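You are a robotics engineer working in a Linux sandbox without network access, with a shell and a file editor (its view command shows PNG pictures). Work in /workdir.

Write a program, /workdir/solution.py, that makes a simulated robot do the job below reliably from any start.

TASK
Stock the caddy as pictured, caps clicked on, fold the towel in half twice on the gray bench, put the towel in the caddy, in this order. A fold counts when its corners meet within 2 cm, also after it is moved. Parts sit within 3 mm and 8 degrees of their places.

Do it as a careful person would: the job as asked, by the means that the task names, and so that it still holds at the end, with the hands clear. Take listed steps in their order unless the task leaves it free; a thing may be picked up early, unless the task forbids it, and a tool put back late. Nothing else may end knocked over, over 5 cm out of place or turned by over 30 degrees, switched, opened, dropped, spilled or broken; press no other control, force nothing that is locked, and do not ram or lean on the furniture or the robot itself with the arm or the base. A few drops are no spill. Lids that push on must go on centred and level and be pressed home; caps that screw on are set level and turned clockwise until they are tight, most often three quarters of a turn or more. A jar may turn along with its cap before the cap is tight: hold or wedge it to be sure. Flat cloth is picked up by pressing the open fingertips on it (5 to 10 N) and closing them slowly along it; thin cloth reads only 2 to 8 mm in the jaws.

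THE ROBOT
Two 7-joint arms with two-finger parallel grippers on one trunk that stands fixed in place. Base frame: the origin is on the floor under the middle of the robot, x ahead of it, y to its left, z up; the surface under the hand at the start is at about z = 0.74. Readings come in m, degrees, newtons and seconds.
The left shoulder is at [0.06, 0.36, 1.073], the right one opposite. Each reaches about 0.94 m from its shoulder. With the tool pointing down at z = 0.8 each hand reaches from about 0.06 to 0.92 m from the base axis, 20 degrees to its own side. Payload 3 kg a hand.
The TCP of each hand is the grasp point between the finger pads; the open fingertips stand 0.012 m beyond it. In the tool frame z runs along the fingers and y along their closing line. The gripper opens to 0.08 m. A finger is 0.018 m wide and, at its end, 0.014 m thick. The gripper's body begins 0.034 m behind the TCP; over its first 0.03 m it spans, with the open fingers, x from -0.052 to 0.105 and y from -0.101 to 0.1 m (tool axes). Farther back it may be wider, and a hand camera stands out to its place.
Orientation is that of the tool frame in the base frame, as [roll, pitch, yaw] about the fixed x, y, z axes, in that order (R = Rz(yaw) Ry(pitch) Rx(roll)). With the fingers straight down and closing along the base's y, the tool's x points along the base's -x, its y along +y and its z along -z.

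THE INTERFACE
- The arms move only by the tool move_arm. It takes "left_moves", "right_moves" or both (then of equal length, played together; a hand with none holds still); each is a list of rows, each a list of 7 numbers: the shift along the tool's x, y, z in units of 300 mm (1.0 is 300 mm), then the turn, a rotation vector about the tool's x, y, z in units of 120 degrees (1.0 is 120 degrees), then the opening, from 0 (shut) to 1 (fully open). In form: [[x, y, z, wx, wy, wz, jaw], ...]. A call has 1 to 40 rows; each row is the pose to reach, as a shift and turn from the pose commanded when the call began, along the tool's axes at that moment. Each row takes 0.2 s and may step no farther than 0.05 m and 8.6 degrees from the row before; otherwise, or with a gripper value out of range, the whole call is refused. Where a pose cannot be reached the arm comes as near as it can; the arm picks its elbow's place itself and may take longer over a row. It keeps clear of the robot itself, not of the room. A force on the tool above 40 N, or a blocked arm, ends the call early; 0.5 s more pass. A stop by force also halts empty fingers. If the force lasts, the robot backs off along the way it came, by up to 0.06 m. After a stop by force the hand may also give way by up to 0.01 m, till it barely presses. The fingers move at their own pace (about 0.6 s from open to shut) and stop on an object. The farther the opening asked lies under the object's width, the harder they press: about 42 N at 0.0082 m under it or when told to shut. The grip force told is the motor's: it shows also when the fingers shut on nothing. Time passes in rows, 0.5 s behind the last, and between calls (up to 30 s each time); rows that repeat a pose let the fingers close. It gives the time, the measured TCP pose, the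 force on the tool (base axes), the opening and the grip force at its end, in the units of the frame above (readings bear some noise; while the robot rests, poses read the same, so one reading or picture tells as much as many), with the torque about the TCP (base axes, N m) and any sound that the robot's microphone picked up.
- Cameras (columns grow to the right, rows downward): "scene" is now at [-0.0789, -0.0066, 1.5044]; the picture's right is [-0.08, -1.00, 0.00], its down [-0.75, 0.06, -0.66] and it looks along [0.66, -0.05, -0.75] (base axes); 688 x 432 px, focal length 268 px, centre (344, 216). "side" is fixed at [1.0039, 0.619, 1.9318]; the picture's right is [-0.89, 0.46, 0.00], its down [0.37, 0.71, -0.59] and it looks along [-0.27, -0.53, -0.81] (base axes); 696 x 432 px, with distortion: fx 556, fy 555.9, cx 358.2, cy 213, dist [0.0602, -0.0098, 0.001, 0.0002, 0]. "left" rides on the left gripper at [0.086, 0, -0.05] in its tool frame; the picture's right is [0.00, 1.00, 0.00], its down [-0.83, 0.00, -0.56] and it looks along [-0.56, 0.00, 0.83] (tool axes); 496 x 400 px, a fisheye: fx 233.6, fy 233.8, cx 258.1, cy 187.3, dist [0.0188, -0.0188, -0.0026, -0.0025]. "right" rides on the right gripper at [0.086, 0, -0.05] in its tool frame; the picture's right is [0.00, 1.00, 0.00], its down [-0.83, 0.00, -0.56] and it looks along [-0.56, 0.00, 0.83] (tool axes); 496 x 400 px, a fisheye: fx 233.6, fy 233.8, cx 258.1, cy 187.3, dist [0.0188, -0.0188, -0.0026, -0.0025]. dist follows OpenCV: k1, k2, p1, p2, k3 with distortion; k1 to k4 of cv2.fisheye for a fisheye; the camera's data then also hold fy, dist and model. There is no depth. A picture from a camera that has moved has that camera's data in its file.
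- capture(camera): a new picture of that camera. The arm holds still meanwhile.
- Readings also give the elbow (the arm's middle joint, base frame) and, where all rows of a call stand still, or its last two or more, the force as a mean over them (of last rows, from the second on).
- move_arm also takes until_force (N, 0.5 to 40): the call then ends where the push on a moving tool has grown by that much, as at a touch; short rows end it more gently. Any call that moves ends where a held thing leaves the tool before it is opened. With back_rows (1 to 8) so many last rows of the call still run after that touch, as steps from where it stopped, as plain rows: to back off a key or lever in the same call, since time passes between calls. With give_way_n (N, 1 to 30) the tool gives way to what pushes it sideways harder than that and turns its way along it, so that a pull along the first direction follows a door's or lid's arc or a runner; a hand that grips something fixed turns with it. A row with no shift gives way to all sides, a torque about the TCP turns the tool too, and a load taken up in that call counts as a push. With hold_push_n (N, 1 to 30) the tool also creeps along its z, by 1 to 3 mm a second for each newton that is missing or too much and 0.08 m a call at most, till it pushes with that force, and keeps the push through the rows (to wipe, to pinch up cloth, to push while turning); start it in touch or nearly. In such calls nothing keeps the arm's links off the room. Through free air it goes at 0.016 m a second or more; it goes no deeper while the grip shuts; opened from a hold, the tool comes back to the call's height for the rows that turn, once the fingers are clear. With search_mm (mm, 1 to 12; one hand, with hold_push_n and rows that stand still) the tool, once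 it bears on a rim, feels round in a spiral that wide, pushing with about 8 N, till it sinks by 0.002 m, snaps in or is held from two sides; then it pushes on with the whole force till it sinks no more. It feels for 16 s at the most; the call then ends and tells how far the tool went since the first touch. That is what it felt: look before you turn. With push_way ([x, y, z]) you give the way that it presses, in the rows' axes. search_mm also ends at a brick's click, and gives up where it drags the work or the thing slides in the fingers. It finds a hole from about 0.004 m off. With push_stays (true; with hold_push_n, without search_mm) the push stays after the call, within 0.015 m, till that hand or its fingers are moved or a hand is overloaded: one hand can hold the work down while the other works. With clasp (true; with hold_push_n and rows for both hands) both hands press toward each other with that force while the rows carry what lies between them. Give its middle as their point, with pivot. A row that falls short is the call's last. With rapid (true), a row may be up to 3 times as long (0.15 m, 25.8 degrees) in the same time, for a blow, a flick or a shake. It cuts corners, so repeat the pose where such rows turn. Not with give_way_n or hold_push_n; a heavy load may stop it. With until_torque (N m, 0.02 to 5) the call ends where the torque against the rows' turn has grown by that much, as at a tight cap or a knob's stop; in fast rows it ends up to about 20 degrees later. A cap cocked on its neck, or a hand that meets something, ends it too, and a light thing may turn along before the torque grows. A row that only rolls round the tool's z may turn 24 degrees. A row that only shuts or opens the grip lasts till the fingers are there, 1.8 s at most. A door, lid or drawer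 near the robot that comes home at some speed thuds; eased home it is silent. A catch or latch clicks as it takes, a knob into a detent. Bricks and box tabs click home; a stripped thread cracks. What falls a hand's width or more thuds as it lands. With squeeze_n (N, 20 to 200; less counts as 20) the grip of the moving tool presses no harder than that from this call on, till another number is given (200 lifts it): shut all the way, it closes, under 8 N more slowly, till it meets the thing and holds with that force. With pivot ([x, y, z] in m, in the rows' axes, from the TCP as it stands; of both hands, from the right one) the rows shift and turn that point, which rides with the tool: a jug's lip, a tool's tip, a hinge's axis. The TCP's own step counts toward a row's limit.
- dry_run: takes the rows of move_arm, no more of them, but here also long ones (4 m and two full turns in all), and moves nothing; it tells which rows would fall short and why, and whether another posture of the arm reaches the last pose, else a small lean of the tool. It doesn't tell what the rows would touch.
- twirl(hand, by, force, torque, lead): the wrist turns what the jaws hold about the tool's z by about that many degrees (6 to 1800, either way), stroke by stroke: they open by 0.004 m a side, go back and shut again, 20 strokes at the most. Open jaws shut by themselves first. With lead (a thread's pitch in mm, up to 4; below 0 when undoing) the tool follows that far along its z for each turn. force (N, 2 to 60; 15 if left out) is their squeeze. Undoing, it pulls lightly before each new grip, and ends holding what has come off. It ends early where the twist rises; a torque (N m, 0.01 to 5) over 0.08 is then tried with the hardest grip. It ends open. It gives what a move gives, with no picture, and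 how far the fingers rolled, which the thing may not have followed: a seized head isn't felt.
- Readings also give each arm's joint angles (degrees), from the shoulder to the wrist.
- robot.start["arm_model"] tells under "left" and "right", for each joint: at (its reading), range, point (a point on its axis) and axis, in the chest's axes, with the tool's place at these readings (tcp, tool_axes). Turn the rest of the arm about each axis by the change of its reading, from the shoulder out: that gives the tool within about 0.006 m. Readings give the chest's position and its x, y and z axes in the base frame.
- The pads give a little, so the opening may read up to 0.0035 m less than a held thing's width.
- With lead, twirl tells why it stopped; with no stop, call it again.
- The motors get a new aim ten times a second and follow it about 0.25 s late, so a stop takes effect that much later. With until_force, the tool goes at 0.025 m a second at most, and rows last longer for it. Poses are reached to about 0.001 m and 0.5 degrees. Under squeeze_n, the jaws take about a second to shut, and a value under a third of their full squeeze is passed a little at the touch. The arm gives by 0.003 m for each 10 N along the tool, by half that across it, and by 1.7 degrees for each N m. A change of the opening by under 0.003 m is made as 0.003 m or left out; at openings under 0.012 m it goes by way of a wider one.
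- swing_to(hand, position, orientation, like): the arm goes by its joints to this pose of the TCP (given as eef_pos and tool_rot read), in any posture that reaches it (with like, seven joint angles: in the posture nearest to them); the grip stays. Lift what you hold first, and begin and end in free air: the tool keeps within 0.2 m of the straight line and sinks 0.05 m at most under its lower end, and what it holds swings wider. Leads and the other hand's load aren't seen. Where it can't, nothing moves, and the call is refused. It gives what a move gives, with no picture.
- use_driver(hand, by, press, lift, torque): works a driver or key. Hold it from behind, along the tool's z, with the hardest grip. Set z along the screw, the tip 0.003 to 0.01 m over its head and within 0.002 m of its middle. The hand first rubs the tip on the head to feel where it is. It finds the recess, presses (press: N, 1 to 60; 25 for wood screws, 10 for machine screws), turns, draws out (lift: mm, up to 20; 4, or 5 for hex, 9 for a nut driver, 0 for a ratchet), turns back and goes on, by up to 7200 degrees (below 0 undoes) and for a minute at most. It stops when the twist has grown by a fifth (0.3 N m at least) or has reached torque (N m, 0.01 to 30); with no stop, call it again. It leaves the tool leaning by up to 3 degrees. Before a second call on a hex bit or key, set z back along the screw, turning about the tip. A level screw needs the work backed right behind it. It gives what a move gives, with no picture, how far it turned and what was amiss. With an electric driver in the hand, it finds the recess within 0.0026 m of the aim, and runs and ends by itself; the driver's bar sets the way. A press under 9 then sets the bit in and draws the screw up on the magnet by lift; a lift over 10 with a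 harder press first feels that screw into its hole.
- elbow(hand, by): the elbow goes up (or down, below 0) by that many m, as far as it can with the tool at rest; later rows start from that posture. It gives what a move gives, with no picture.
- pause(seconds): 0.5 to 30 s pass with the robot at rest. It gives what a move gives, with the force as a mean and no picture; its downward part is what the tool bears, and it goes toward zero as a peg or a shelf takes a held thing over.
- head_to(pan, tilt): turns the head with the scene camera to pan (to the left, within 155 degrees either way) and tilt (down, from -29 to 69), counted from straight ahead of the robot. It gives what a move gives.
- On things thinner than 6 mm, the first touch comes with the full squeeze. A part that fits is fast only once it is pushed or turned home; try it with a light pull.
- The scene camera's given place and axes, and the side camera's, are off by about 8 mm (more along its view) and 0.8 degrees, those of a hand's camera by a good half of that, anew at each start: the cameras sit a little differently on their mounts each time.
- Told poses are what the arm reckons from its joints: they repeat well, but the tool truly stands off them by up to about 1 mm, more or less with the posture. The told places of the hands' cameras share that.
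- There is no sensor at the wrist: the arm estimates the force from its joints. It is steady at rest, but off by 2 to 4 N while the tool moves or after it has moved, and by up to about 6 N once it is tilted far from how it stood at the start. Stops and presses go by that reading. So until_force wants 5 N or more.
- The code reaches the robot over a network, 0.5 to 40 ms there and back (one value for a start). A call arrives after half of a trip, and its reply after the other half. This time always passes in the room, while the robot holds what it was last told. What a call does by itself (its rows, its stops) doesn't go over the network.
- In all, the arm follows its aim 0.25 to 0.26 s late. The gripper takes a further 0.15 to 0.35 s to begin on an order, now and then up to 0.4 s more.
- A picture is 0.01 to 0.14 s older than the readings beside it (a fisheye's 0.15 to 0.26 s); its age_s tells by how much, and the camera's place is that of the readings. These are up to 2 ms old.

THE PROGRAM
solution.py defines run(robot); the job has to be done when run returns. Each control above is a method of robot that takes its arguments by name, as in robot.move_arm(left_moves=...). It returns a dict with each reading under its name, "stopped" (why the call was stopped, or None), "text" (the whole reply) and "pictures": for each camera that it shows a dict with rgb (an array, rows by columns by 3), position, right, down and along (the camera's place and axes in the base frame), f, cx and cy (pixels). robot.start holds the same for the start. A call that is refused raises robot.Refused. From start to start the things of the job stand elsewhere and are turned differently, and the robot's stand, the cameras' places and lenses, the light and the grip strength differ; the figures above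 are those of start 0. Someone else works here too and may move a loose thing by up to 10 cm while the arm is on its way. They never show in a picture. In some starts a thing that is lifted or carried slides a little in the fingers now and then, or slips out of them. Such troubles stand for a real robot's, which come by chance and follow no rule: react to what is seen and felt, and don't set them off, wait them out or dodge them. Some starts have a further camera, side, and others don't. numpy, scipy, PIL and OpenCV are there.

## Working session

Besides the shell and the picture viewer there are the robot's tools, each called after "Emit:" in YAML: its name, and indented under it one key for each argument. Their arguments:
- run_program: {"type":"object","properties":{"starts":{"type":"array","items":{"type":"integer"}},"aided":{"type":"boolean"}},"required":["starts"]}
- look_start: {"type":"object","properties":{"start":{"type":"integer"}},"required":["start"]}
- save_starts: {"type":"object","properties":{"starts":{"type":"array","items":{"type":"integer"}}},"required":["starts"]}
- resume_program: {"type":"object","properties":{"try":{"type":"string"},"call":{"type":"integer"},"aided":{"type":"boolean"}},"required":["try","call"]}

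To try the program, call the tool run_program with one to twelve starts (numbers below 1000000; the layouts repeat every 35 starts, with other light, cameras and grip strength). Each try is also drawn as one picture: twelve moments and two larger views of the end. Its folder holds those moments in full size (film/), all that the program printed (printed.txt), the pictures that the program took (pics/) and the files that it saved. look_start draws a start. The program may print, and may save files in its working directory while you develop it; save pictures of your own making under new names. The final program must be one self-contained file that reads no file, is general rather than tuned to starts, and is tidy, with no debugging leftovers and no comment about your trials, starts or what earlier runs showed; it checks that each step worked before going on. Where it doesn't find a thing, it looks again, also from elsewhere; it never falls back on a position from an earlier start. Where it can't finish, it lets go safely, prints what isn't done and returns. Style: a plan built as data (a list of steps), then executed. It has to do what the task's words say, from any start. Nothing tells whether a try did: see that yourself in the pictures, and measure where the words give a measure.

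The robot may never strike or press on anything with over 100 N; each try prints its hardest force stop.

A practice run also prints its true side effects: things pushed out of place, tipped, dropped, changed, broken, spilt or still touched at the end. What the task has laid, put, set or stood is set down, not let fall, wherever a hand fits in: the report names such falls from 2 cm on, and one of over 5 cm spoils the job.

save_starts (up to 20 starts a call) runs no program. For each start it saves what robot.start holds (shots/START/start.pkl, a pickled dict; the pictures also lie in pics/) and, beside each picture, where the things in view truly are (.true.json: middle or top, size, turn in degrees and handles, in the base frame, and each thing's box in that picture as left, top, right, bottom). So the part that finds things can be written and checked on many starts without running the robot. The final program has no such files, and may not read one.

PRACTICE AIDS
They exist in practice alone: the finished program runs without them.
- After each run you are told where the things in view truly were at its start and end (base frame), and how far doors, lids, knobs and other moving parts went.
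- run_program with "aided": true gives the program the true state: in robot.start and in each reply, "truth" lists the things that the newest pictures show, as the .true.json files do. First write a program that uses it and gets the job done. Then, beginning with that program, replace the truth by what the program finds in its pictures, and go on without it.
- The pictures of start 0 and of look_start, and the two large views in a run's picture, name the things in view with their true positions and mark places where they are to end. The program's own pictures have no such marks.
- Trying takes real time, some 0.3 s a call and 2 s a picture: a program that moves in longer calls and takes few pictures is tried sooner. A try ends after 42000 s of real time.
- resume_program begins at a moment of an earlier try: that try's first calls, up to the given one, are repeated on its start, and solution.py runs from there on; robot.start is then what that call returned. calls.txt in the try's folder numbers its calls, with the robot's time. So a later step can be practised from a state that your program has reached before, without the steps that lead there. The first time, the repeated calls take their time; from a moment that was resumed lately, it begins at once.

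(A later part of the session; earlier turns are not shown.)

```bash
cd /workdir; cat src/f_stock.py; cat dev/spy.py; cat dev/mk2.sh dev/stock.sh dev/brief.sh
```

```text
# ---------------------------------------------------------------- looking around

# Where each hand looks, from the towel's middle: (ahead, to the left), yaw, tilt, distance.
GOODS_TOUR = [((-0.04, 0.31), 0, 10, 0.29), ((-0.04, 0.31), -90, 10, 0.29), ((-0.04, 0.29), -175, 15, 0.29),
              ((-0.06, 0.12), -170, 0, 0.23), ((0.0, 0.1), -85, 20, 0.24), ((-0.08, 0.14), 0, 0, 0.23)]
CADDY_TOUR = [((-0.04, -0.03), 0, 10, 0.29), ((-0.02, -0.03), 90, 10, 0.29), ((0.0, -0.05), 175, 15, 0.29),
              ((-0.08, -0.25), 170, 0, 0.23), ((0.0, -0.25), 85, 20, 0.24), ((-0.08, -0.25), 0, 0, 0.23)]
FLAT = (0.006, 0.006, 0.0002, 0.2, 0.2, 6)
SURE = 5


class Lookout:
    """Finds things with the cameras and takes the hands about above them."""

    def __init__(self, robot):
        self.body = Body(robot)
        self.scene = Scene(self.body.arms)
        self.held = None

    def go(self, goals, jaw=None):
        paths = [[self.body.tcp(hand), *self.body.route(hand, goal, 0)] for hand, goal in goals.items()]
        self.body.travel(goals, max(self.scene.headroom(path, self.held) for path in paths), jaw)

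    def parking(self, hand):
        return pose((0.38, 0.5 * SIDE[hand], 1.05), down(-60 * SIDE[hand]))

    def make_way(self, hand):
        """Parks the other hand."""
        other = HANDS[hand == "left"]
        if not self.body.is_at(other, self.parking(other)):
            self.go({other: self.parking(other)}, OPEN)

    def tour(self, tours):
        """The hands' views from each of their stations."""
        views = {hand: [] for hand in tours}
        for stations in zip(*tours.values()):
            self.go({hand: self.scene.viewpoint(hand, self.scene.middle + (*offset, 0), *how)
                     for hand, (offset, *how) in zip(tours, stations)}, OPEN)
            for hand in tours:
                views[hand].append(self.body.look(hand))
        return views

    def look_at(self, hand, target, yaw, tilt=0, distance=0.2):
        self.make_way(hand)
        self.go({hand: self.scene.viewpoint(hand, target, yaw, tilt, distance)}, None if self.held else OPEN)
        return self.body.look(hand)

    def find_towel(self):
        """Finds the towel, about which the work lies, with the head's camera."""
        robot = self.body.robot
        for pan, tilt in (None, None), (0, 45), (-25, 45), (25, 45), (0, 60):
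            if pan is not None:
                self.body.travel({hand: self.parking(hand) for hand in HANDS}, 1.0)
                robot.head_to(pan=pan, tilt=tilt)
            view = View(robot.capture(camera="scene")["pictures"]["scene"])
            grid = np.mgrid[0.1:1.1:0.01, -0.8:0.8:0.01, BENCH:1].transpose(1, 2, 3, 0)[:, :, 0]
            orange = view.sample("orange", grid)
            votes = 2 * ndimage.uniform_filter(orange, 32) - ndimage.uniform_filter(orange, 42)
            if votes.max() > 0.9:
                self.scene.middle = grid.reshape(-1, 3)[votes.argmax()]
                self.scene.towel.place = pose(self.scene.middle + 0.001 * Z, UPRIGHT)
                return
        raise Trouble("the towel is not in sight")

    def survey(self):
        """Sights the hand cameras in and finds everything."""
        views = self.tour({"left": GOODS_TOUR, "right": CADDY_TOUR})
        for hand in HANDS:
            if not self.body.mount[hand].any():
                self.body.mount[hand] = calibrate(views[hand])
                views[hand] = [view.corrected(self.body.mount[hand]) for view in views[hand]]
        scene = self.scene
        self.find_flat(scene.towel, views["left"][3:] + views["right"][:3], scene.middle, 0.12)
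        self.find_flat(scene.board, views["left"][:3], scene.middle + 0.32 * Y, 0.14)
        self.find_flat(scene.tub, views["left"][:3], scene.middle + (0.15, 0.48, 0), 0.18)
        if not self.find_flat(scene.caddy, views["right"][3:], scene.middle - 0.33 * Y, 0.12):
            self.find_caddy()
        scene.move_caddy(scene.caddy.place)
        loose = [thing for thing in scene.goods if thing.seat is None]
        for thing in loose:
            thing.place = None
        self.find_loose(loose, views["left"], (-0.23, 0.0), (0.27, 0.62))
        self.find_loose([thing for thing in loose if thing.place is None], views["right"], (-0.23, -0.55), (0.27, 0.1))
        for thing in loose:
            if thing.place is not None and (thing.kind is CAP or (thing.kind is BOTTLE and tilt_of(thing.place) < 5)):
                thing.doubt = 180

    def find_flat(self, thing, views, near, span):
        place, share = hunt(thing.kind, thing.colour, views, near, span)
        if share > thing.kind.sure:
            thing.place = place
        return share > thing.kind.sure

    def find_caddy(self):
        near = self.scene.middle - 0.33 * Y if self.scene.caddy.place is None else self.scene.caddy.place[:3, 3]
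        views = []
        for yaw in 90, 0, 160:
            views.append(self.unhidden(self.look_at("right", near - 0.05 * X, yaw, 10, 0.28)))
            if self.find_flat(self.scene.caddy, views, near, 0.14):
                return self.scene.move_caddy(self.scene.caddy.place)
        raise Trouble("the caddy is not in sight")

    def unhidden(self, view, but=None):
        """The view without what is held and what stands in the caddy."""
        if self.held:
            view = view.without(apply(view.tool @ inverse(self.held.grasp), self.held.thing.kind.shape.cloud))
        for thing in self.scene.goods:
            if thing.seat is not None and thing is not but:
                view = view.without(thing.cloud())
        return view

    def find_loose(self, things, views, low, high):
        """Looks for the things between two corners, counted from the towel's middle."""
        scene, fits = self.scene, {}
        for thing in things:
            kind, colour = thing.kind, thing.colour
            if colour not in fits:
                spots = blobs(colour, views, scene.middle[:2] + low, scene.middle[:2] + high, 0.03 if kind is CAP else 0.05)
                fits[colour] = [hunt(kind, colour, views, spot, 0.032 if kind is BOTTLE else 0.016) for spot in spots]
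            taken = [t.place[:3, 3] for t in scene.goods if t.place is not None and t is not thing]
            free = [(place, share) for place, share in fits[colour]
                    if share > kind.sure and all(norm((place[:3, 3] - p)[:2]) > 0.015 for p in taken)]
            if free:
                self.note(thing, max(free, key=lambda fit: fit[1])[0], views)

    def note(self, thing, place, views):
        """Takes down a loose thing's place, with the way that a cap opens or a label faces."""
        place = refine(thing.kind.shape, thing.colour, views, self.scene.settled(thing.kind, place), FLAT, reaches=(3, 2))[0]
        thing.place, thing.doubt = self.scene.settled(thing.kind, place), 0
        if thing.kind is CAP:
            place, evidence = hollow_end_down(thing.place, views)
            thing.place, thing.doubt = self.scene.settled(CAP, place), 180 * (evidence < 0.6)
        if thing.kind is BOTTLE and tilt_of(thing.place) < 5:
            thing.place, thing.doubt = label_forward(thing.place, thing.colour, views)

    def look_around(self, thing, hand):
        """Finds a thing anew near where it was, from two sides, or three while its label or hollow is unseen."""
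        near, views = thing.place[:3, 3], []
        corner = (near - self.scene.middle)[:2]
        facing = bearing(-self.body.tcp(hand)[:3, 0])
        yaws = bearing(near - self.body.arms[hand].base) + np.array([-55, 55, -150 * SIDE[hand]])
        for yaw in sorted(yaws[:2], key=lambda yaw: abs(wrap(yaw - facing))) + [yaws[2]]:
            views.append(self.unhidden(self.look_at(hand, near, yaw, -15 if thing.kind is BOTTLE else -5, 0.2)))
            if len(views) > 1:
                thing.place = None
                self.find_loose([thing], views, corner - 0.13, corner + 0.13)
                if thing.place is not None and thing.doubt <= SURE:
                    return
        if thing.place is None:
            raise Trouble(f"the {thing.name} is not where it was")
        thing.doubt *= thing.doubt > 2 * SURE


# ---------------------------------------------------------------- stocking the caddy

CAP_ON_NECK = 0.0405
SQUEEZE = {BOTTLE: 30, BLOCK: 30, CAP: 200}
MEETING = np.array([0.45, 0.0, 1.0])
STILL = (0.001, 0.001, 0.0002, 0.2, 0.2, 0.5)


class Stocker(Lookout):
    """Brings the goods to their seats, by way of a free spot where one grip will not do."""

    def seat_of(self, thing, bottle):
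        """Where the thing belongs, in the base frame."""
        if bottle:
            return pose(bottle.place[:3, 3] + CAP_ON_NECK * Z, UPRIGHT)
        spot = (*POCKETS[thing.colour], BAY[2] + thing.kind.lift(UPRIGHT))
        return self.scene.caddy.place @ pose(spot, turn(Z, 180 if thing.kind is BOTTLE else 90))

    def stock(self, name, on=None):
        thing, bottle = self.scene.named(name), on and self.scene.named(on)
        for moves in range(8):
            if thing.place is None:
                raise Trouble(f"the {name} is not in sight")
            if thing.seat is not None:
                return self.press_cap(thing) if bottle else self.check_seat(thing)
            if thing.doubt > SURE:
                self.look_around(thing, self.scene.nearer_hand(thing.place[:3, 3]))
            carry, finish = self.next_carry(thing, bottle, bold=moves > 0)
            if self.pick(carry):
                finish(carry)
        raise Trouble(f"the {name} cannot be brought to its seat")

    def next_carry(self, thing, bottle, bold):
        """The next move toward the seat and its second half; if bold, an awkward grip comes before a mere change of spot."""
        scene, seat = self.scene, self.seat_of(thing, bottle)
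        turns = {BOTTLE: [0], BLOCK: [0, 180], CAP: ROUND}[thing.kind]
        if thing.doubt <= SURE:
            carry = scene.plan(thing, ["right"], lambda spin: [seat @ spun(Z, a - spin * (len(turns) > 2)) for a in turns], 15)
            if carry:
                return carry, lambda carry: self.insert(carry, bottle)
        if thing.kind is CAP and tilt_of(thing.place) > 125:
            for awkward, hand in itertools.product((False, True), HANDS):
                carry = scene.plan(thing, [hand], lambda spin: [thing.place], awkward=awkward)
                if carry:
                    return carry, self.turn_over
        others = [t for t in scene.goods if t is not thing and t.seat is None and t.place is not None]
        others = [t for t in others if norm(t.place[:3, 3] - thing.place[:3, 3]) < 0.13]
        others.sort(key=lambda t: norm(t.place[:3, 3] - thing.place[:3, 3]))
        ways = [(thing, 0, False)] + [(thing, 0, True)] * bold + [(thing, 90, False), (thing, 0, True), (thing, 90, True)]
        ways += [(t, lean, awkward) for awkward in (False, True) for t in others for lean in (0, 90, 180)]
        for mover, lean, awkward in ways:
            leans = [side + off for side in {lean, wrap(-lean)} for off in ((0, -7, 7, -14, 14) if mover.kind is CAP else (0,))]
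            for spots in filter(len, scene.free_spots(mover, ready=mover is thing and lean == 0)):
                carry = scene.plan(mover, HANDS, scene.stage(mover, spots, leans), awkward=awkward)
                if carry:
                    return carry, self.set_down
        raise Trouble(f"no grip is free on the {thing.name}")

    def pick(self, carry):
        """Takes the thing, unless a last look shows it elsewhere than planned."""
        body, thing, hand = self.body, carry.thing, carry.hand
        self.make_way(hand)
        self.go({hand: backed(thing.place @ carry.reach, 0.1)}, carry.opening)
        place, share = refine(thing.kind.shape, thing.colour, [body.look(hand)], thing.place, FLAT)
        if share < 0.7 * thing.kind.sure or norm(place[:3, 3] - thing.place[:3, 3]) > 0.005:
            self.look_around(thing, hand)
            return False
        tool = place @ carry.reach
        body.move({hand: backed(tool, 0.065)})
        if body.move({hand: tool}, until_force=9) or norm(body.tcp(hand)[:3, 3] - tool[:3, 3]) > 0.003:
            body.move({hand: backed(tool, 0.1)})
            raise Trouble(f"something is in the way to the {thing.name}")
        body.move({hand: tool}, jaw=0, rows=3, squeeze_n=SQUEEZE[thing.kind])
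        self.held = carry
        self.check_grip()
        body.shift([hand], 0.02 * Z, step=0.01)
        self.check_grip()
        return True

    def check_grip(self):
        if abs(self.body.width(self.held.hand) + 0.001 - self.held.width) > 0.004:
            raise Trouble(f"the {self.held.thing.name} is not in the grip")

    def bring(self, aim):
        """Carries the held thing to the pose that aim() gives for its grip; returns the view from there."""
        for _ in range(4):
            try:
                self.go({self.held.hand: aim()})
                return self.look_at_grip()
            except Trouble:
                self.look_at_grip()
        raise Trouble(f"the {self.held.thing.name} cannot be carried there")

    def look_at_grip(self):
        """A view that tells whether the held thing has slid in the fingers."""
        carry, thing = self.held, self.held.thing
        view = self.body.look(carry.hand)
        self.check_grip()
        guess = view.tool @ inverse(carry.grasp)
        place, share = in_fingers(thing.kind.shape, view, guess)
        slid = (place[:3, 3] - guess[:3, 3]) @ view.tool[:3, :3]
        if share > 0.45 and (abs(slid[0]) > 0.004 or angle_between(place, guess) > 6):
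            guess = place
        elif share > 0.45 and abs(slid[2]) > 0.002:
            guess = shifted(guess, slid[2] * view.tool[:3, 2])
        if thing.kind is BOTTLE and tilt_of(guess) < 20:
            place, doubt = label_forward(guess, thing.colour, [view])
            if doubt < 4 and angle_between(place, guess) < 30:
                guess = place
        carry.grasp = inverse(guess) @ view.tool
        return view

    def let_go(self):
        carry, hand = self.held, self.held.hand
        carry.thing.place = self.body.tcp(hand) @ inverse(carry.grasp)
        self.body.move({hand: self.body.tcp(hand)}, jaw=carry.width + 0.01)
        self.held = None
        self.body.shift([hand], 0.07 * Z, step=0.015)

    def set_down(self, carry):
        """Sets the held thing down at the carry's goal without pressing it, and finds it there."""
        body, hand, thing = self.body, carry.hand, carry.thing
        planned = carry.goal @ carry.grasp

        def aim(above):
            tool = planned
            if thing.kind is not CAP and tilt_of(carry.goal) < 10:
                lean = np.cross((tool @ inverse(carry.grasp))[:3, 2], Z) @ tool[:3, 1]
                tool = tool @ spun(Y, np.degrees(lean))
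            lowest = min(apply(tool @ inverse(carry.grasp), thing.kind.shape.cloud)[:, 2].min(),
                         corners_of(hand_parts(0, carry.opening), tool)[:, 2].min())
< truncated lines 287-299 >
...r hand, roll in ((giver, -45), (taker, -135)))

        def offer():
            return pose(MEETING, giving @ turn(Y, -np.degrees(np.arctan2(carry.grasp[2, 0], carry.grasp[2, 2]))))

        def take(short):
            return backed(pose((body.tcp(giver) @ inverse(carry.grasp))[:3, 3], taking), short)

        self.bring(offer)
        self.go({giver: offer()})
        self.go({taker: take(0.1)}, carry.width + 0.022)
        self.look_at_grip()
        body.move({taker: take(0.04)})
        if body.move({taker: take(0.007)}, until_force=9):
            body.move({taker: take(0.1)})
            raise Trouble(f"the {cap.name} cannot be passed on")
        body.move({taker: body.tcp(taker)}, jaw=0, rows=3, squeeze_n=SQUEEZE[CAP])
        if abs(body.width(taker) + 0.001 - carry.width) > 0.004:
            body.move({taker: body.tcp(taker)}, jaw=carry.width + 0.022)
            body.move({taker: take(0.1)})
            raise Trouble(f"the {cap.name} cannot be passed on")
        body.move({giver: body.tcp(giver)}, jaw=carry.width + 0.02)
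        body.move({giver: backed(body.tcp(giver), 0.1)}, step=0.02)
        grasp = pose(0.007 * Z, down())
        self.held = carry = Carry(cap, taker, grasp, grasp, carry.width, carry.width + 0.01, None)
        self.make_way(taker)
        for spots in filter(len, scene.free_spots(cap, ready=True)):
            goals = np.array(scene.stage(cap, spots, [0])(0))
            cost = scene.cost_of(taker, goals @ grasp, carry.width, [cap])[0]
            if np.isfinite(cost.min()):
                carry.goal = goals[cost.argmin()]
                return self.set_down(carry)
        raise Trouble(f"no spot is free for the {cap.name}")

    def aside(self):
        """A free spot for the held thing, in reach of the hand that holds it."""
        hard, soft = self.scene.free_spots(self.held.thing, ready=self.held.hand == "right")
        return next((spot for spot in hard if norm((spot - self.body.arms[self.held.hand].base)[:2]) < 0.76), soft[0])

    def insert(self, carry, bottle):
        """Sets the held thing into its pocket or onto its bottle."""
        body, scene, thing, hand = self.body, self.scene, carry.thing, carry.hand
        depth = 0.012 if bottle else POCKET_DEPTH
        turn_in_seat = inverse(self.seat_of(thing, bottle)) @ carry.goal

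        def aim(above):
            return shifted(self.seat_of(thing, bottle) @ turn_in_seat @ carry.grasp, above * Z)

        view = self.bring(lambda: aim(0.04 if bottle else 0.1))
        place, share = refine(CADDY.shape, "white", [self.unhidden(view)], scene.caddy.place, FLAT)
        if share > CADDY.sure:
            scene.move_caddy(place)
        else:
            self.find_caddy()
            self.bring(lambda: aim(0.04 if bottle else 0.1))
        for _ in range(2):
            if not np.isfinite(scene.cost_of(hand, aim(0)[None], carry.width, [thing, bottle])[0][0]):
                break
            body.move({hand: aim(depth + 0.015)})
            view = self.look_at_grip()
            if bottle:
                bottle.place = refine(BOTTLE.shape, bottle.colour, [self.unhidden(view, bottle)], bottle.place, STILL)[0]
            else:
                scene.move_caddy(refine(CADDY.shape, "white", [self.unhidden(view)], scene.caddy.place, STILL)[0])
            body.move({hand: aim(depth + 0.003)}, step=0.01)
            body.heard.clear()
            body.move({hand: aim(-0.003)}, step=0.002, until_force=6)
            downward = (-body.tcp(hand)[2, :3]).tolist()
            if body.tcp(hand)[2, 3] - aim(0)[2, 3] > 0.004:
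                body.move({hand: body.tcp(hand)}, hold_push_n=8, search_mm=4, push_way=downward)
            self.check_grip()
            if body.tcp(hand)[2, 3] - aim(0)[2, 3] < 0.004:
                if bottle and not body.heard:
                    body.move({hand: body.tcp(hand)}, rows=8, hold_push_n=28, push_way=downward)
                self.let_go()
                thing.seat = inverse(scene.caddy.place) @ self.seat_of(thing, bottle)
                return scene.move_caddy(scene.caddy.place)
            body.shift([hand], 0.015 * Z, step=0.005)
        raise Trouble(f"the {thing.name} does not go in")

    def check_seat(self, thing):
        view = self.unhidden(self.look_at("right", thing.place[:3, 3], 0, 20, 0.2), thing)
        place, share = refine(thing.kind.shape, thing.colour, [view], thing.place, FLAT)
        if share < 0.7 * thing.kind.sure or norm(place[:3, 3] - thing.place[:3, 3]) > 0.005:
            thing.seat = None
            raise Trouble(f"the {thing.name} is not in its seat")

    def press_cap(self, cap):
        """Presses the cap with both fingertips unless it has been heard to click."""
        body = self.body
        top = pose(cap.place[:3, 3] + 0.02 * Z, body.tcp("right")[:3, :3])
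        for _ in range(2):
            if "snap" in body.heard:
                return
            self.go({"right": shifted(top, 0.015 * Z)}, 0.013)
            body.move({"right": shifted(top, -0.004 * Z)}, until_force=6)
            body.move({"right": body.tcp("right")}, rows=10, hold_push_n=30)
            body.shift(["right"], 0.04 * Z, step=0.01)
        if "snap" not in body.heard:
            cap.seat = None
            raise Trouble(f"the {cap.name} does not click")

    def recover(self):
        """Lets go of what is held at a free spot, and looks at everything anew."""
        body = self.body
        if self.held and body.width(self.held.hand) > 0.008:
            hand = self.held.hand
            body.shift([hand], 0.03 * Z, step=0.01)
            above = pose(self.aside() + 0.13 * Z, body.tcp(hand)[:3, :3])
            body.move({hand: body.route(hand, above, 0.96)})
            body.shift([hand], -0.115 * Z, until_force=5)
            self.let_go()
        self.held = None
        for hand in HANDS:
            body.rise(hand, 0.93)
        self.survey()


# ---- dev harness
import pickle, time, traceback, os, builtins, sys
np.set_printoptions(precision=4,suppress=True,linewidth=200)
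_f=open('log.txt','w')
def log(*a):
    _f.write(' '.join(map(str,a))+'\n'); _f.flush()
def mm(v): return np.round(np.array(v)*1000,1).tolist()
def start_no():
    try: return int(os.getcwd().split('start')[-1].split('_')[0])
    except Exception: return -1
def _strip(r):
    r=dict(r)
    if r.get('pictures'): r['pictures']={k:{**{a:b for a,b in p.items() if a!='rgb'},'png':cv2.imencode('.png',np.asarray(p['rgb']))[1]} for k,p in r['pictures'].items()}
    return r
class Spy:
    def __init__(s,robot):
        s.r=robot; s.start=robot.start; s.Refused=robot.Refused; s.calls=[('start',{},_strip(robot.start))]; s.truth=robot.start.get('truth')
    def __getattr__(s,name):
        def f(**kw):
            try: r=getattr(s.r,name)(**kw)
            except s.Refused as e:
                s.calls.append((name,kw,str(e))); log('  #%d REFUSED'%(len(s.calls)-1),name,str(e)[:200]); raise
            s.calls.append((name,kw,_strip(r)))
            if r.get('truth'): s.truth=r['truth']
            ex=[l for l in r['text'].split('\n') if l and not l.startswith(('time','left_','right_','chest','head','truth')) and 'joints allow' not in l and not l.startswith('stops so far')] if name not in('capture',) else []
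            if ex: log('  #%d t%.0f'%(len(s.calls)-1,r.get('time',0)),name,' | '.join(ex).replace('the commanded pose now lies on the row\'s line, as far along as the tool got','').replace('the force on the tool changed by as much as was asked','TOUCH').replace('; the commanded pose is now the measured one','')[:260])
            return r
        return f
    def save(s): pickle.dump(s.calls,open('calls.pkl','wb'))
TRUE={'polish bottle':'polish bottle','cleaner bottle':'cleaner bottle','red block':'red buffing block','blue block':'blue buffing block','first cap':'black bottle cap','second cap':'black bottle cap','caddy':'caddy','board':'care goods board','tub':'towel tub','towel':'towel'}
SPY=[]
def truth_of(name,p):
    T=[t for t in (SPY[0].truth or []) if t['name']==TRUE[name] and 'centre' in t]
    return min(T,key=lambda t:norm(np.array(t['centre'])-p)) if T else None
def err(name,P):
    if P is None: return name+' None'
    t=truth_of(name,P[:3,3])
    if t is None: return name+' (no truth)'
    return '%s e%s t%.0f/%s'%(name,str(mm(P[:3,3]-t['centre'])).replace(' ',''),tilt_of(P),t.get('tilt'))+(' y%.0f'%wrap(bearing(P[:3,0])-t['yaw']+90) if 'bottle' in name and tilt_of(P)<20 else '')
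_refine=refine; LAST=[]
def refine(shape,colour,views,guess,slack,*a,**k):
    P,q=_refine(shape,colour,views,guess,slack,*a,**k); LAST[:]=[P,q,guess]
    caller=sys._getframe(1).f_code.co_name
    if caller in('pick','insert','check_seat','press_cap'):
        name={'yellow':'polish bottle','green':'cleaner bottle','red':'red block','blue':'blue block','black':'first cap','white':'caddy'}[colour]
        log('    #%d'%(len(SPY[0].calls)-1),caller,'q%.2f'%q,'d'+str(mm(P[:3,3]-guess[:3,3])).replace(' ',''),'%.1f°'%angle_between(P,guess),err(name,P))
    return P,q
def after(cls,name,fn):
    f=getattr(cls,name)
    def g(self,*a,**k):
        r=f(self,*a,**k); fn(self,r,*a,**k); return r
    setattr(cls,name,g)
def now(j): return '#%d t%.0f'%(len(SPY[0].calls)-1,j.body.reply['time'])
after(Lookout,'survey',lambda j,r:log(now(j),'SURVEY',' | '.join(err(t.name,t.place)+('±%d'%t.doubt if t.kind is BOTTLE else '') for t in j.scene.goods+[j.scene.caddy,j.scene.tub])))
after(Lookout,'look_around',lambda j,r,t,h:log(now(j),'  around',err(t.name,t.place),'±%d'%t.doubt))
after(Stocker,'next_carry',lambda j,r,t,s,bold:log(now(j),'PLAN',r[0].thing.name,r[0].hand,'LAST' if r[1].__name__=='<lambda>' else r[1].__name__,'lean %.0f>%.0f'%(180-tilt_of(r[0].thing.place@r[0].reach),180-tilt_of(r[0].goal@r[0].grasp)),'goal tilt %.0f'%tilt_of(r[0].goal),'open %.0f'%((r[0].opening-r[0].width)*1000),'at',mm(r[0].grasp[:3,3])))
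after(Stocker,'let_go',lambda j,r:log(now(j),'  let go'))
_inf=in_fingers
def in_fingers(shape,view,guess):
    P,q=_inf(shape,view,guess); name=JOB[0].held.thing.name
    log('    #%d'%(len(SPY[0].calls)-1),'grip q%.2f'%q,'d'+str(mm((P[:3,3]-guess[:3,3])@view.tool[:3,:3])).replace(' ',''),'%.1f°'%angle_between(P,guess),'guess',err(name,guess).split(' ',2)[2],'w',view.opening)
    return P,q
JOB=[]; LIMIT=[420]
after(Lookout,'__init__',lambda j,r,rb:JOB.append(j))
def attempt(j,f,*a):
    for k in range(4):
        if len(SPY[0].calls)>LIMIT[0]: raise Trouble('dev limit')
        try:
            if k: j.recover()
            return f(*a)
        except Trouble as e: log(now(j),'TROUBLE',e)
    raise Trouble('gave up')
GOODS=[('polish bottle',None),('cleaner bottle',None),('first cap','polish bottle'),('second cap','cleaner bottle'),('red block',None),('blue block',None)]
def corners_true():
    t=[t for t in (SPY[0].r.capture(camera='scene').get('truth') or []) if t['name']=='towel']
    if not t and 'side' in SPY[0].start['pictures']: t=[t for t in (SPY[0].r.capture(camera='side').get('truth') or []) if t['name']=='towel']
    if not t: t=[t for t in (SPY[0].r.capture(camera='right').get('truth') or []) if t['name']=='towel']
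    return np.array(t[0]['own_corners']) if t else None
REC=[]
def note_(j,tag):
    if tag in SKIP: return REC.append(tag+' w%s'%','.join('%.1f'%(j.body.width(h)*1000) for h in HANDS if j.body.width(h)<.02))
    C=corners_true()
    if C is None: return REC.append(tag+'?')
    u=j.cloth.along; e=right_of(u); d=lambda i:'%.0f,%.0f'%((C[i]-C[1])@u*1000,(C[i]-C[1])@e*1000)
    mx=max(norm(C[i]-C[k]) for i,k in itertools.combinations(range(4),2))
    REC.append('%s[0:%s 3:%s 2:%s z%.0f,%.0f M%.0f]'%(tag,d(0),d(3),d(2),*((C[[0,3],2]-C[1,2])*1000),mx*1000))
SKIP={'held','grip','in'}
Folder.note_=note_
def saw(j,c,h):
    t=[t for t in SPY[0].truth or [] if t['name']=='towel']; s=''
    if t:
        C=np.array(t[0]['own_corners']); s=' '.join('%.0f,%.0f'%tuple((p-C[norm(C-p).argmin()])[:2]*1000) for p in c.corners if norm(C-p).min()<.03)
    log(now(j),'  towel',mm(norm(np.roll(c.corners,-1,0)-c.corners)),'misfit %.0f'%(1000*min(c.misfit(z) for z in(SHEET,STRIP,PACKET))),'dir %.0f'%bearing(c.along),s)
after(Folder,'see_towel',saw)
after(Folder,'strip_place',lambda j,r:REC.append('strip%s@%.0f'%(mm((r[0]-j.scene.middle)[:2]),bearing(r[1]))))
def f1(j,r):
    C=corners_true(); u=j.cloth.along; e=right_of(u); REC.append('f1[%s]'%' '.join('%.0f,%.0f'%((C[a]-C[b])@u*1000,(C[a]-C[b])@e*1000) for a,b in((3,0),(2,1))))
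after(Folder,'fold_once',f1)
#!/bin/bash
# builds solution.py from src + dev harness + stdin (def trial(robot))
cd /workdir; cat src/*.py dev/spy.py > solution.py; cat >> solution.py
cat >> solution.py <<'F'
def run(robot):
    spy=Spy(robot); SPY.append(spy); t=time.process_time()
    try: trial(spy)
    except Exception: log(traceback.format_exc()[-900:])
    log('R',start_no(),*REC); log('END calls',len(spy.calls),'cpu %.0f'%(time.process_time()-t)); spy.save()
F
python -c "import ast;ast.parse(open('/workdir/solution.py').read())"
/workdir/dev/mk2.sh <<'E'
def trial(r):
    j=Stocker(r); j.find_towel(); j.survey()
    for name,on in GOODS: attempt(j,j.stock,name,on)
    T=r.capture(camera='scene')['truth']+r.capture(camera='right')['truth']; c=[t for t in T if t['name']=='caddy' and 'centre' in t][0]
    log('DONE caddy',c['centre'],c['yaw'],'labels',{t['name'][0]:t['yaw'] for t in T if t['name'].endswith('bottle')})
E
#!/bin/bash
# short logs: plans, troubles, big errors
for d in /workdir/runs/$1*; do echo "== $(basename $d)"; python3 - $d/log.txt <<'P'
import sys,re
out=[]
for l in open(sys.argv[1]):
    l=l.rstrip(); s=l.strip()
    if s.startswith(('File','^','~','Traceback')) or 'let go' in l or s.endswith('TOUCH;') and 'heard' not in l: continue
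    m=re.search(r'e\[([-\d.]+),([-\d.]+),([-\d.]+)\] t(\d+)/(\d+)',l)
    if 'SURVEY' in l:
        bad=[p for p in l.split('SURVEY')[1].split('|') if 'None' in p or (m:=re.search(r'e\[([-\d.]+),([-\d.]+),([-\d.]+)\] t(\d+)/(\d+)',p)) and (max(abs(float(x)) for x in m.groups()[:3])>3 or 'cap' in p and abs(int(m[4])-int(m[5]))>10)]
        out.append('\n'+l.split(' SURVEY')[0]+' SURVEY '+'|'.join(bad)); continue
    if 'PLAN' in l:
        w=l.split(); out.append('['+w[0]+' '+w[3][:3]+' '+w[5][0]+(' LAST' if 'LAST' in l else ' '+w[8]+' →'+w[11])+']'); continue
    if m and ('pick' in l or 'grip' in l or 'insert' in l or 'around' in l or 'check_seat' in l):
        big=max(abs(float(x)) for x in m.groups()[:3])>2.2 or ('block' not in l and abs(int(m[4])-int(m[5]))>8) or float((re.search(r' q([\d.]+)',l) or [0,1])[1])<.4
        if not big: continue
    if 'no truth' in l: continue
    if 'heard: snap' in l: out.append('SNAP'); continue
    out.append('\n  '+s[:190].replace('move_arm ','').replace('the right tool went since the first touch','search').replace(' | stopped in row 1 (right hand): it sank and bears again, or is held from two sides',' sank')+'\n')
print(re.sub(r'\n\s*\n','\n',' '.join(out)).strip())
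P
done
```

```bash
cd /workdir; cat dev/tr.py; python dev/tr.py 049/22 38 47 | cut -c1-330; echo; python dev/tr.py 049/21 62 70 | cut -c1-330; sed -n 280,302p src/f_stock.py
```

```text
import sys,pickle,numpy as np,glob
np.set_printoptions(precision=4,suppress=True,linewidth=220)
run=glob.glob('/workdir/runs/%s*start%s'%tuple(sys.argv[1].split('/')))[0]
C=pickle.load(open(run+'/calls.pkl','rb')); a,b=map(int,sys.argv[2:4]); name=sys.argv[4] if len(sys.argv)>4 else None
for i,(n,kw,r) in enumerate(C):
    if not a<=i<=b: continue
    if not isinstance(r,dict): print(i,n,r); continue
    hs=[h for h in('left','right') if h+'_moves' in kw]
    o={k:v for k,v in kw.items() if not k.endswith('moves')}
    s=''
    for h in hs: s+=' %s n%d %s %s F%s w%.4f g%.0f'%(h[0],len(kw[h+'_moves']),r[h+'_eef_pos'],r[h+'_tool_rot'],r[h+'_force'],r[h+'_gripper_width'],r[h+'_gripper_force'])
    if n=='capture' and name: s+=' '.join(str((t['centre'],t['yaw'],t['tilt'])) for t in r.get('truth') or [] if name in t['name'] and 'centre' in t and 'yaw' in t)
    print(i,'t%.1f'%r.get('time',0),n if n!='move_arm' else '',o or '',s.replace(', ',','),(r.get('stopped') or '')[:70])
38 t0.0 capture {'camera': 'right'}  
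39 t62.9    l n23 [0.4627,-0.1317,0.8024] [179.8,0.2,89.5] F[0.4,-1.7,0.1] w0.0450 g0 r n23 [0.4626,-0.403,0.8002] [-180.0,-0.2,-90.2] F[-0.6,-0.2,0.5] w0.0450 g0 
40 t64.0    l n3 [0.4647,-0.131,0.762] [179.9,0.0,89.6] F[-0.6,-1.4,0.3] w0.0450 g0 r n3 [0.4633,-0.4025,0.7621] [-180.0,-0.3,-90.2] F[-0.3,0.0,0.7] w0.0450 g0 
41 t66.0  {'until_force': 5}  l n11 [0.4653,-0.1309,0.7542] [179.9,0.0,89.5] F[-0.2,-0.9,0.5] w0.0450 g0 stopped in row 7 (left hand): the force on the tool changed by as much
42 t67.9  {'until_force': 5}  r n11 [0.4635,-0.403,0.754] [-180.0,-0.3,-90.2] F[0.3,-0.7,-0.1] w0.0450 g0 stopped in row 7 (right hand): the force on the tool changed by as muc
43 t76.7  {'hold_push_n': 6, 'squeeze_n': 200}  l n15 [0.4646,-0.1314,0.7542] [179.7,0.1,89.4] F[0.5,-0.5,5.0] w0.0027 g6 r n15 [0.4628,-0.402,0.7536] [-179.8,-0.5,-90.0] F[0.5,-0.6,5.8] w0.0022 g28 
44 t79.2    l n10 [0.4649,-0.1303,0.9317] [-179.7,0.0,89.9] F[0.0,-2.0,-0.7] w0.0025 g6 r n10 [0.4633,-0.4037,0.9326] [179.9,0.1,-90.6] F[0.8,1.7,-1.9] w0.0022 g28 
45 t83.7    l n16 [0.5881,-0.2803,0.9274] [153.7,-0.3,33.8] F[0.2,-0.9,0.6] w0.0027 g6 r n16 [0.366,-0.4326,0.9286] [-154.9,-0.4,-144.5] F[0.1,-0.7,-0.3] w0.0022 g28 
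46 t84.4    l n14 [0.5931,-0.2998,0.9214] [151.8,0.3,27.2] F[-1.5,0.1,0.3] w0.0027 g6 r n14 [0.3651,-0.4309,0.9274] [-154.4,-0.5,-145.7] F[-1.3,0.9,0.7] w0.0022 g28 
47 move_arm row 1 steps farther than a row can; nothing moved

62 t128.4    l n17 [0.2561,-0.0599,0.8574] [179.5,18.0,101.4] F[0.4,-0.4,2.1] w0.0506 g0 r n17 [0.2841,-0.1558,0.8588] [-179.8,-0.4,-78.6] F[1.5,1.5,-2.3] w0.0497 g0 
63 t130.3    l n3 [0.2697,-0.0075,0.9207] [-180.0,17.9,101.5] F[-0.3,0.9,-1.2] w0.0506 g0 r n3 [0.3158,-0.1992,0.9197] [-180.0,0.0,-78.8] F[0.7,1.4,-0.4] w0.0497 g0 
64 t134.8    l n17 [0.38,0.4998,1.0502] [-179.7,-0.1,120.0] F[0.9,-1.6,-0.1] w0.0799 g0 
65 t138.3    r n8 [0.3279,-0.1497,0.7848] [179.7,0.1,-78.5] F[0.1,1.4,0.8] w0.0000 g20 
66 t142.2  {'until_force': 5}  r n22 [0.3276,-0.1494,0.7572] [179.7,0.1,-78.5] F[-0.4,1.6,2.5] w0.0000 g20 stopped in row 17 (right hand): the force on the tool changed by as mu
67 t143.3  {'hold_push_n': 20}  r n10 [0.3292,-0.1485,0.7569] [179.7,0.1,-78.5] F[-0.9,0.7,5.1] w0.0000 g20 stopped in row 3 (right hand): the force on the tool passed its limit 
68 t144.4    r n3 [0.3287,-0.1484,0.8163] [179.7,0.1,-78.5] F[-0.6,-0.1,-1.7] w0.0000 g20 
69 t147.8    r n11 [0.4042,-0.0416,0.9621] [-179.9,-21.8,-135.1] F[-1.7,-1.1,1.4] w0.0797 g0 
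70 t148.8 pause {'seconds': 0.5}  
        def aim(above):
            tool = planned
            if thing.kind is not CAP and tilt_of(carry.goal) < 10:
                lean = np.cross((tool @ inverse(carry.grasp))[:3, 2], Z) @ tool[:3, 1]
                tool = tool @ spun(Y, np.degrees(lean))
            lowest = min(apply(tool @ inverse(carry.grasp), thing.kind.shape.cloud)[:, 2].min(),
                         corners_of(hand_parts(0, carry.opening), tool)[:, 2].min())
            return shifted(tool, (self.scene.ground(carry.goal[:3, 3]) + above - lowest) * Z)

        self.bring(lambda: aim(0.03))
        body.move({hand: aim(0.01)}, step=0.01)
        body.move({hand: aim(0.002)}, step=0.002, until_force=5)
        self.let_go()
        self.look_around(thing, hand)

    def turn_over(self, carry):
        """Passes the held cap to the other hand, which takes it crosswise from its closed end and sets it down."""
        body, scene, cap, giver = self.body, self.scene, carry.thing, carry.hand
        taker = HANDS[giver == "left"]
        giving, taking = (turn(Y, roll) @ down(90 * SIDE[hand], 90) for hand, roll in ((giver, -45), (taker, -135)))

        def offer():
            return pose(MEETING, giving @ turn(Y, -np.degrees(np.arctan2(carry.grasp[2, 0], carry.grasp[2, 2]))))
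```

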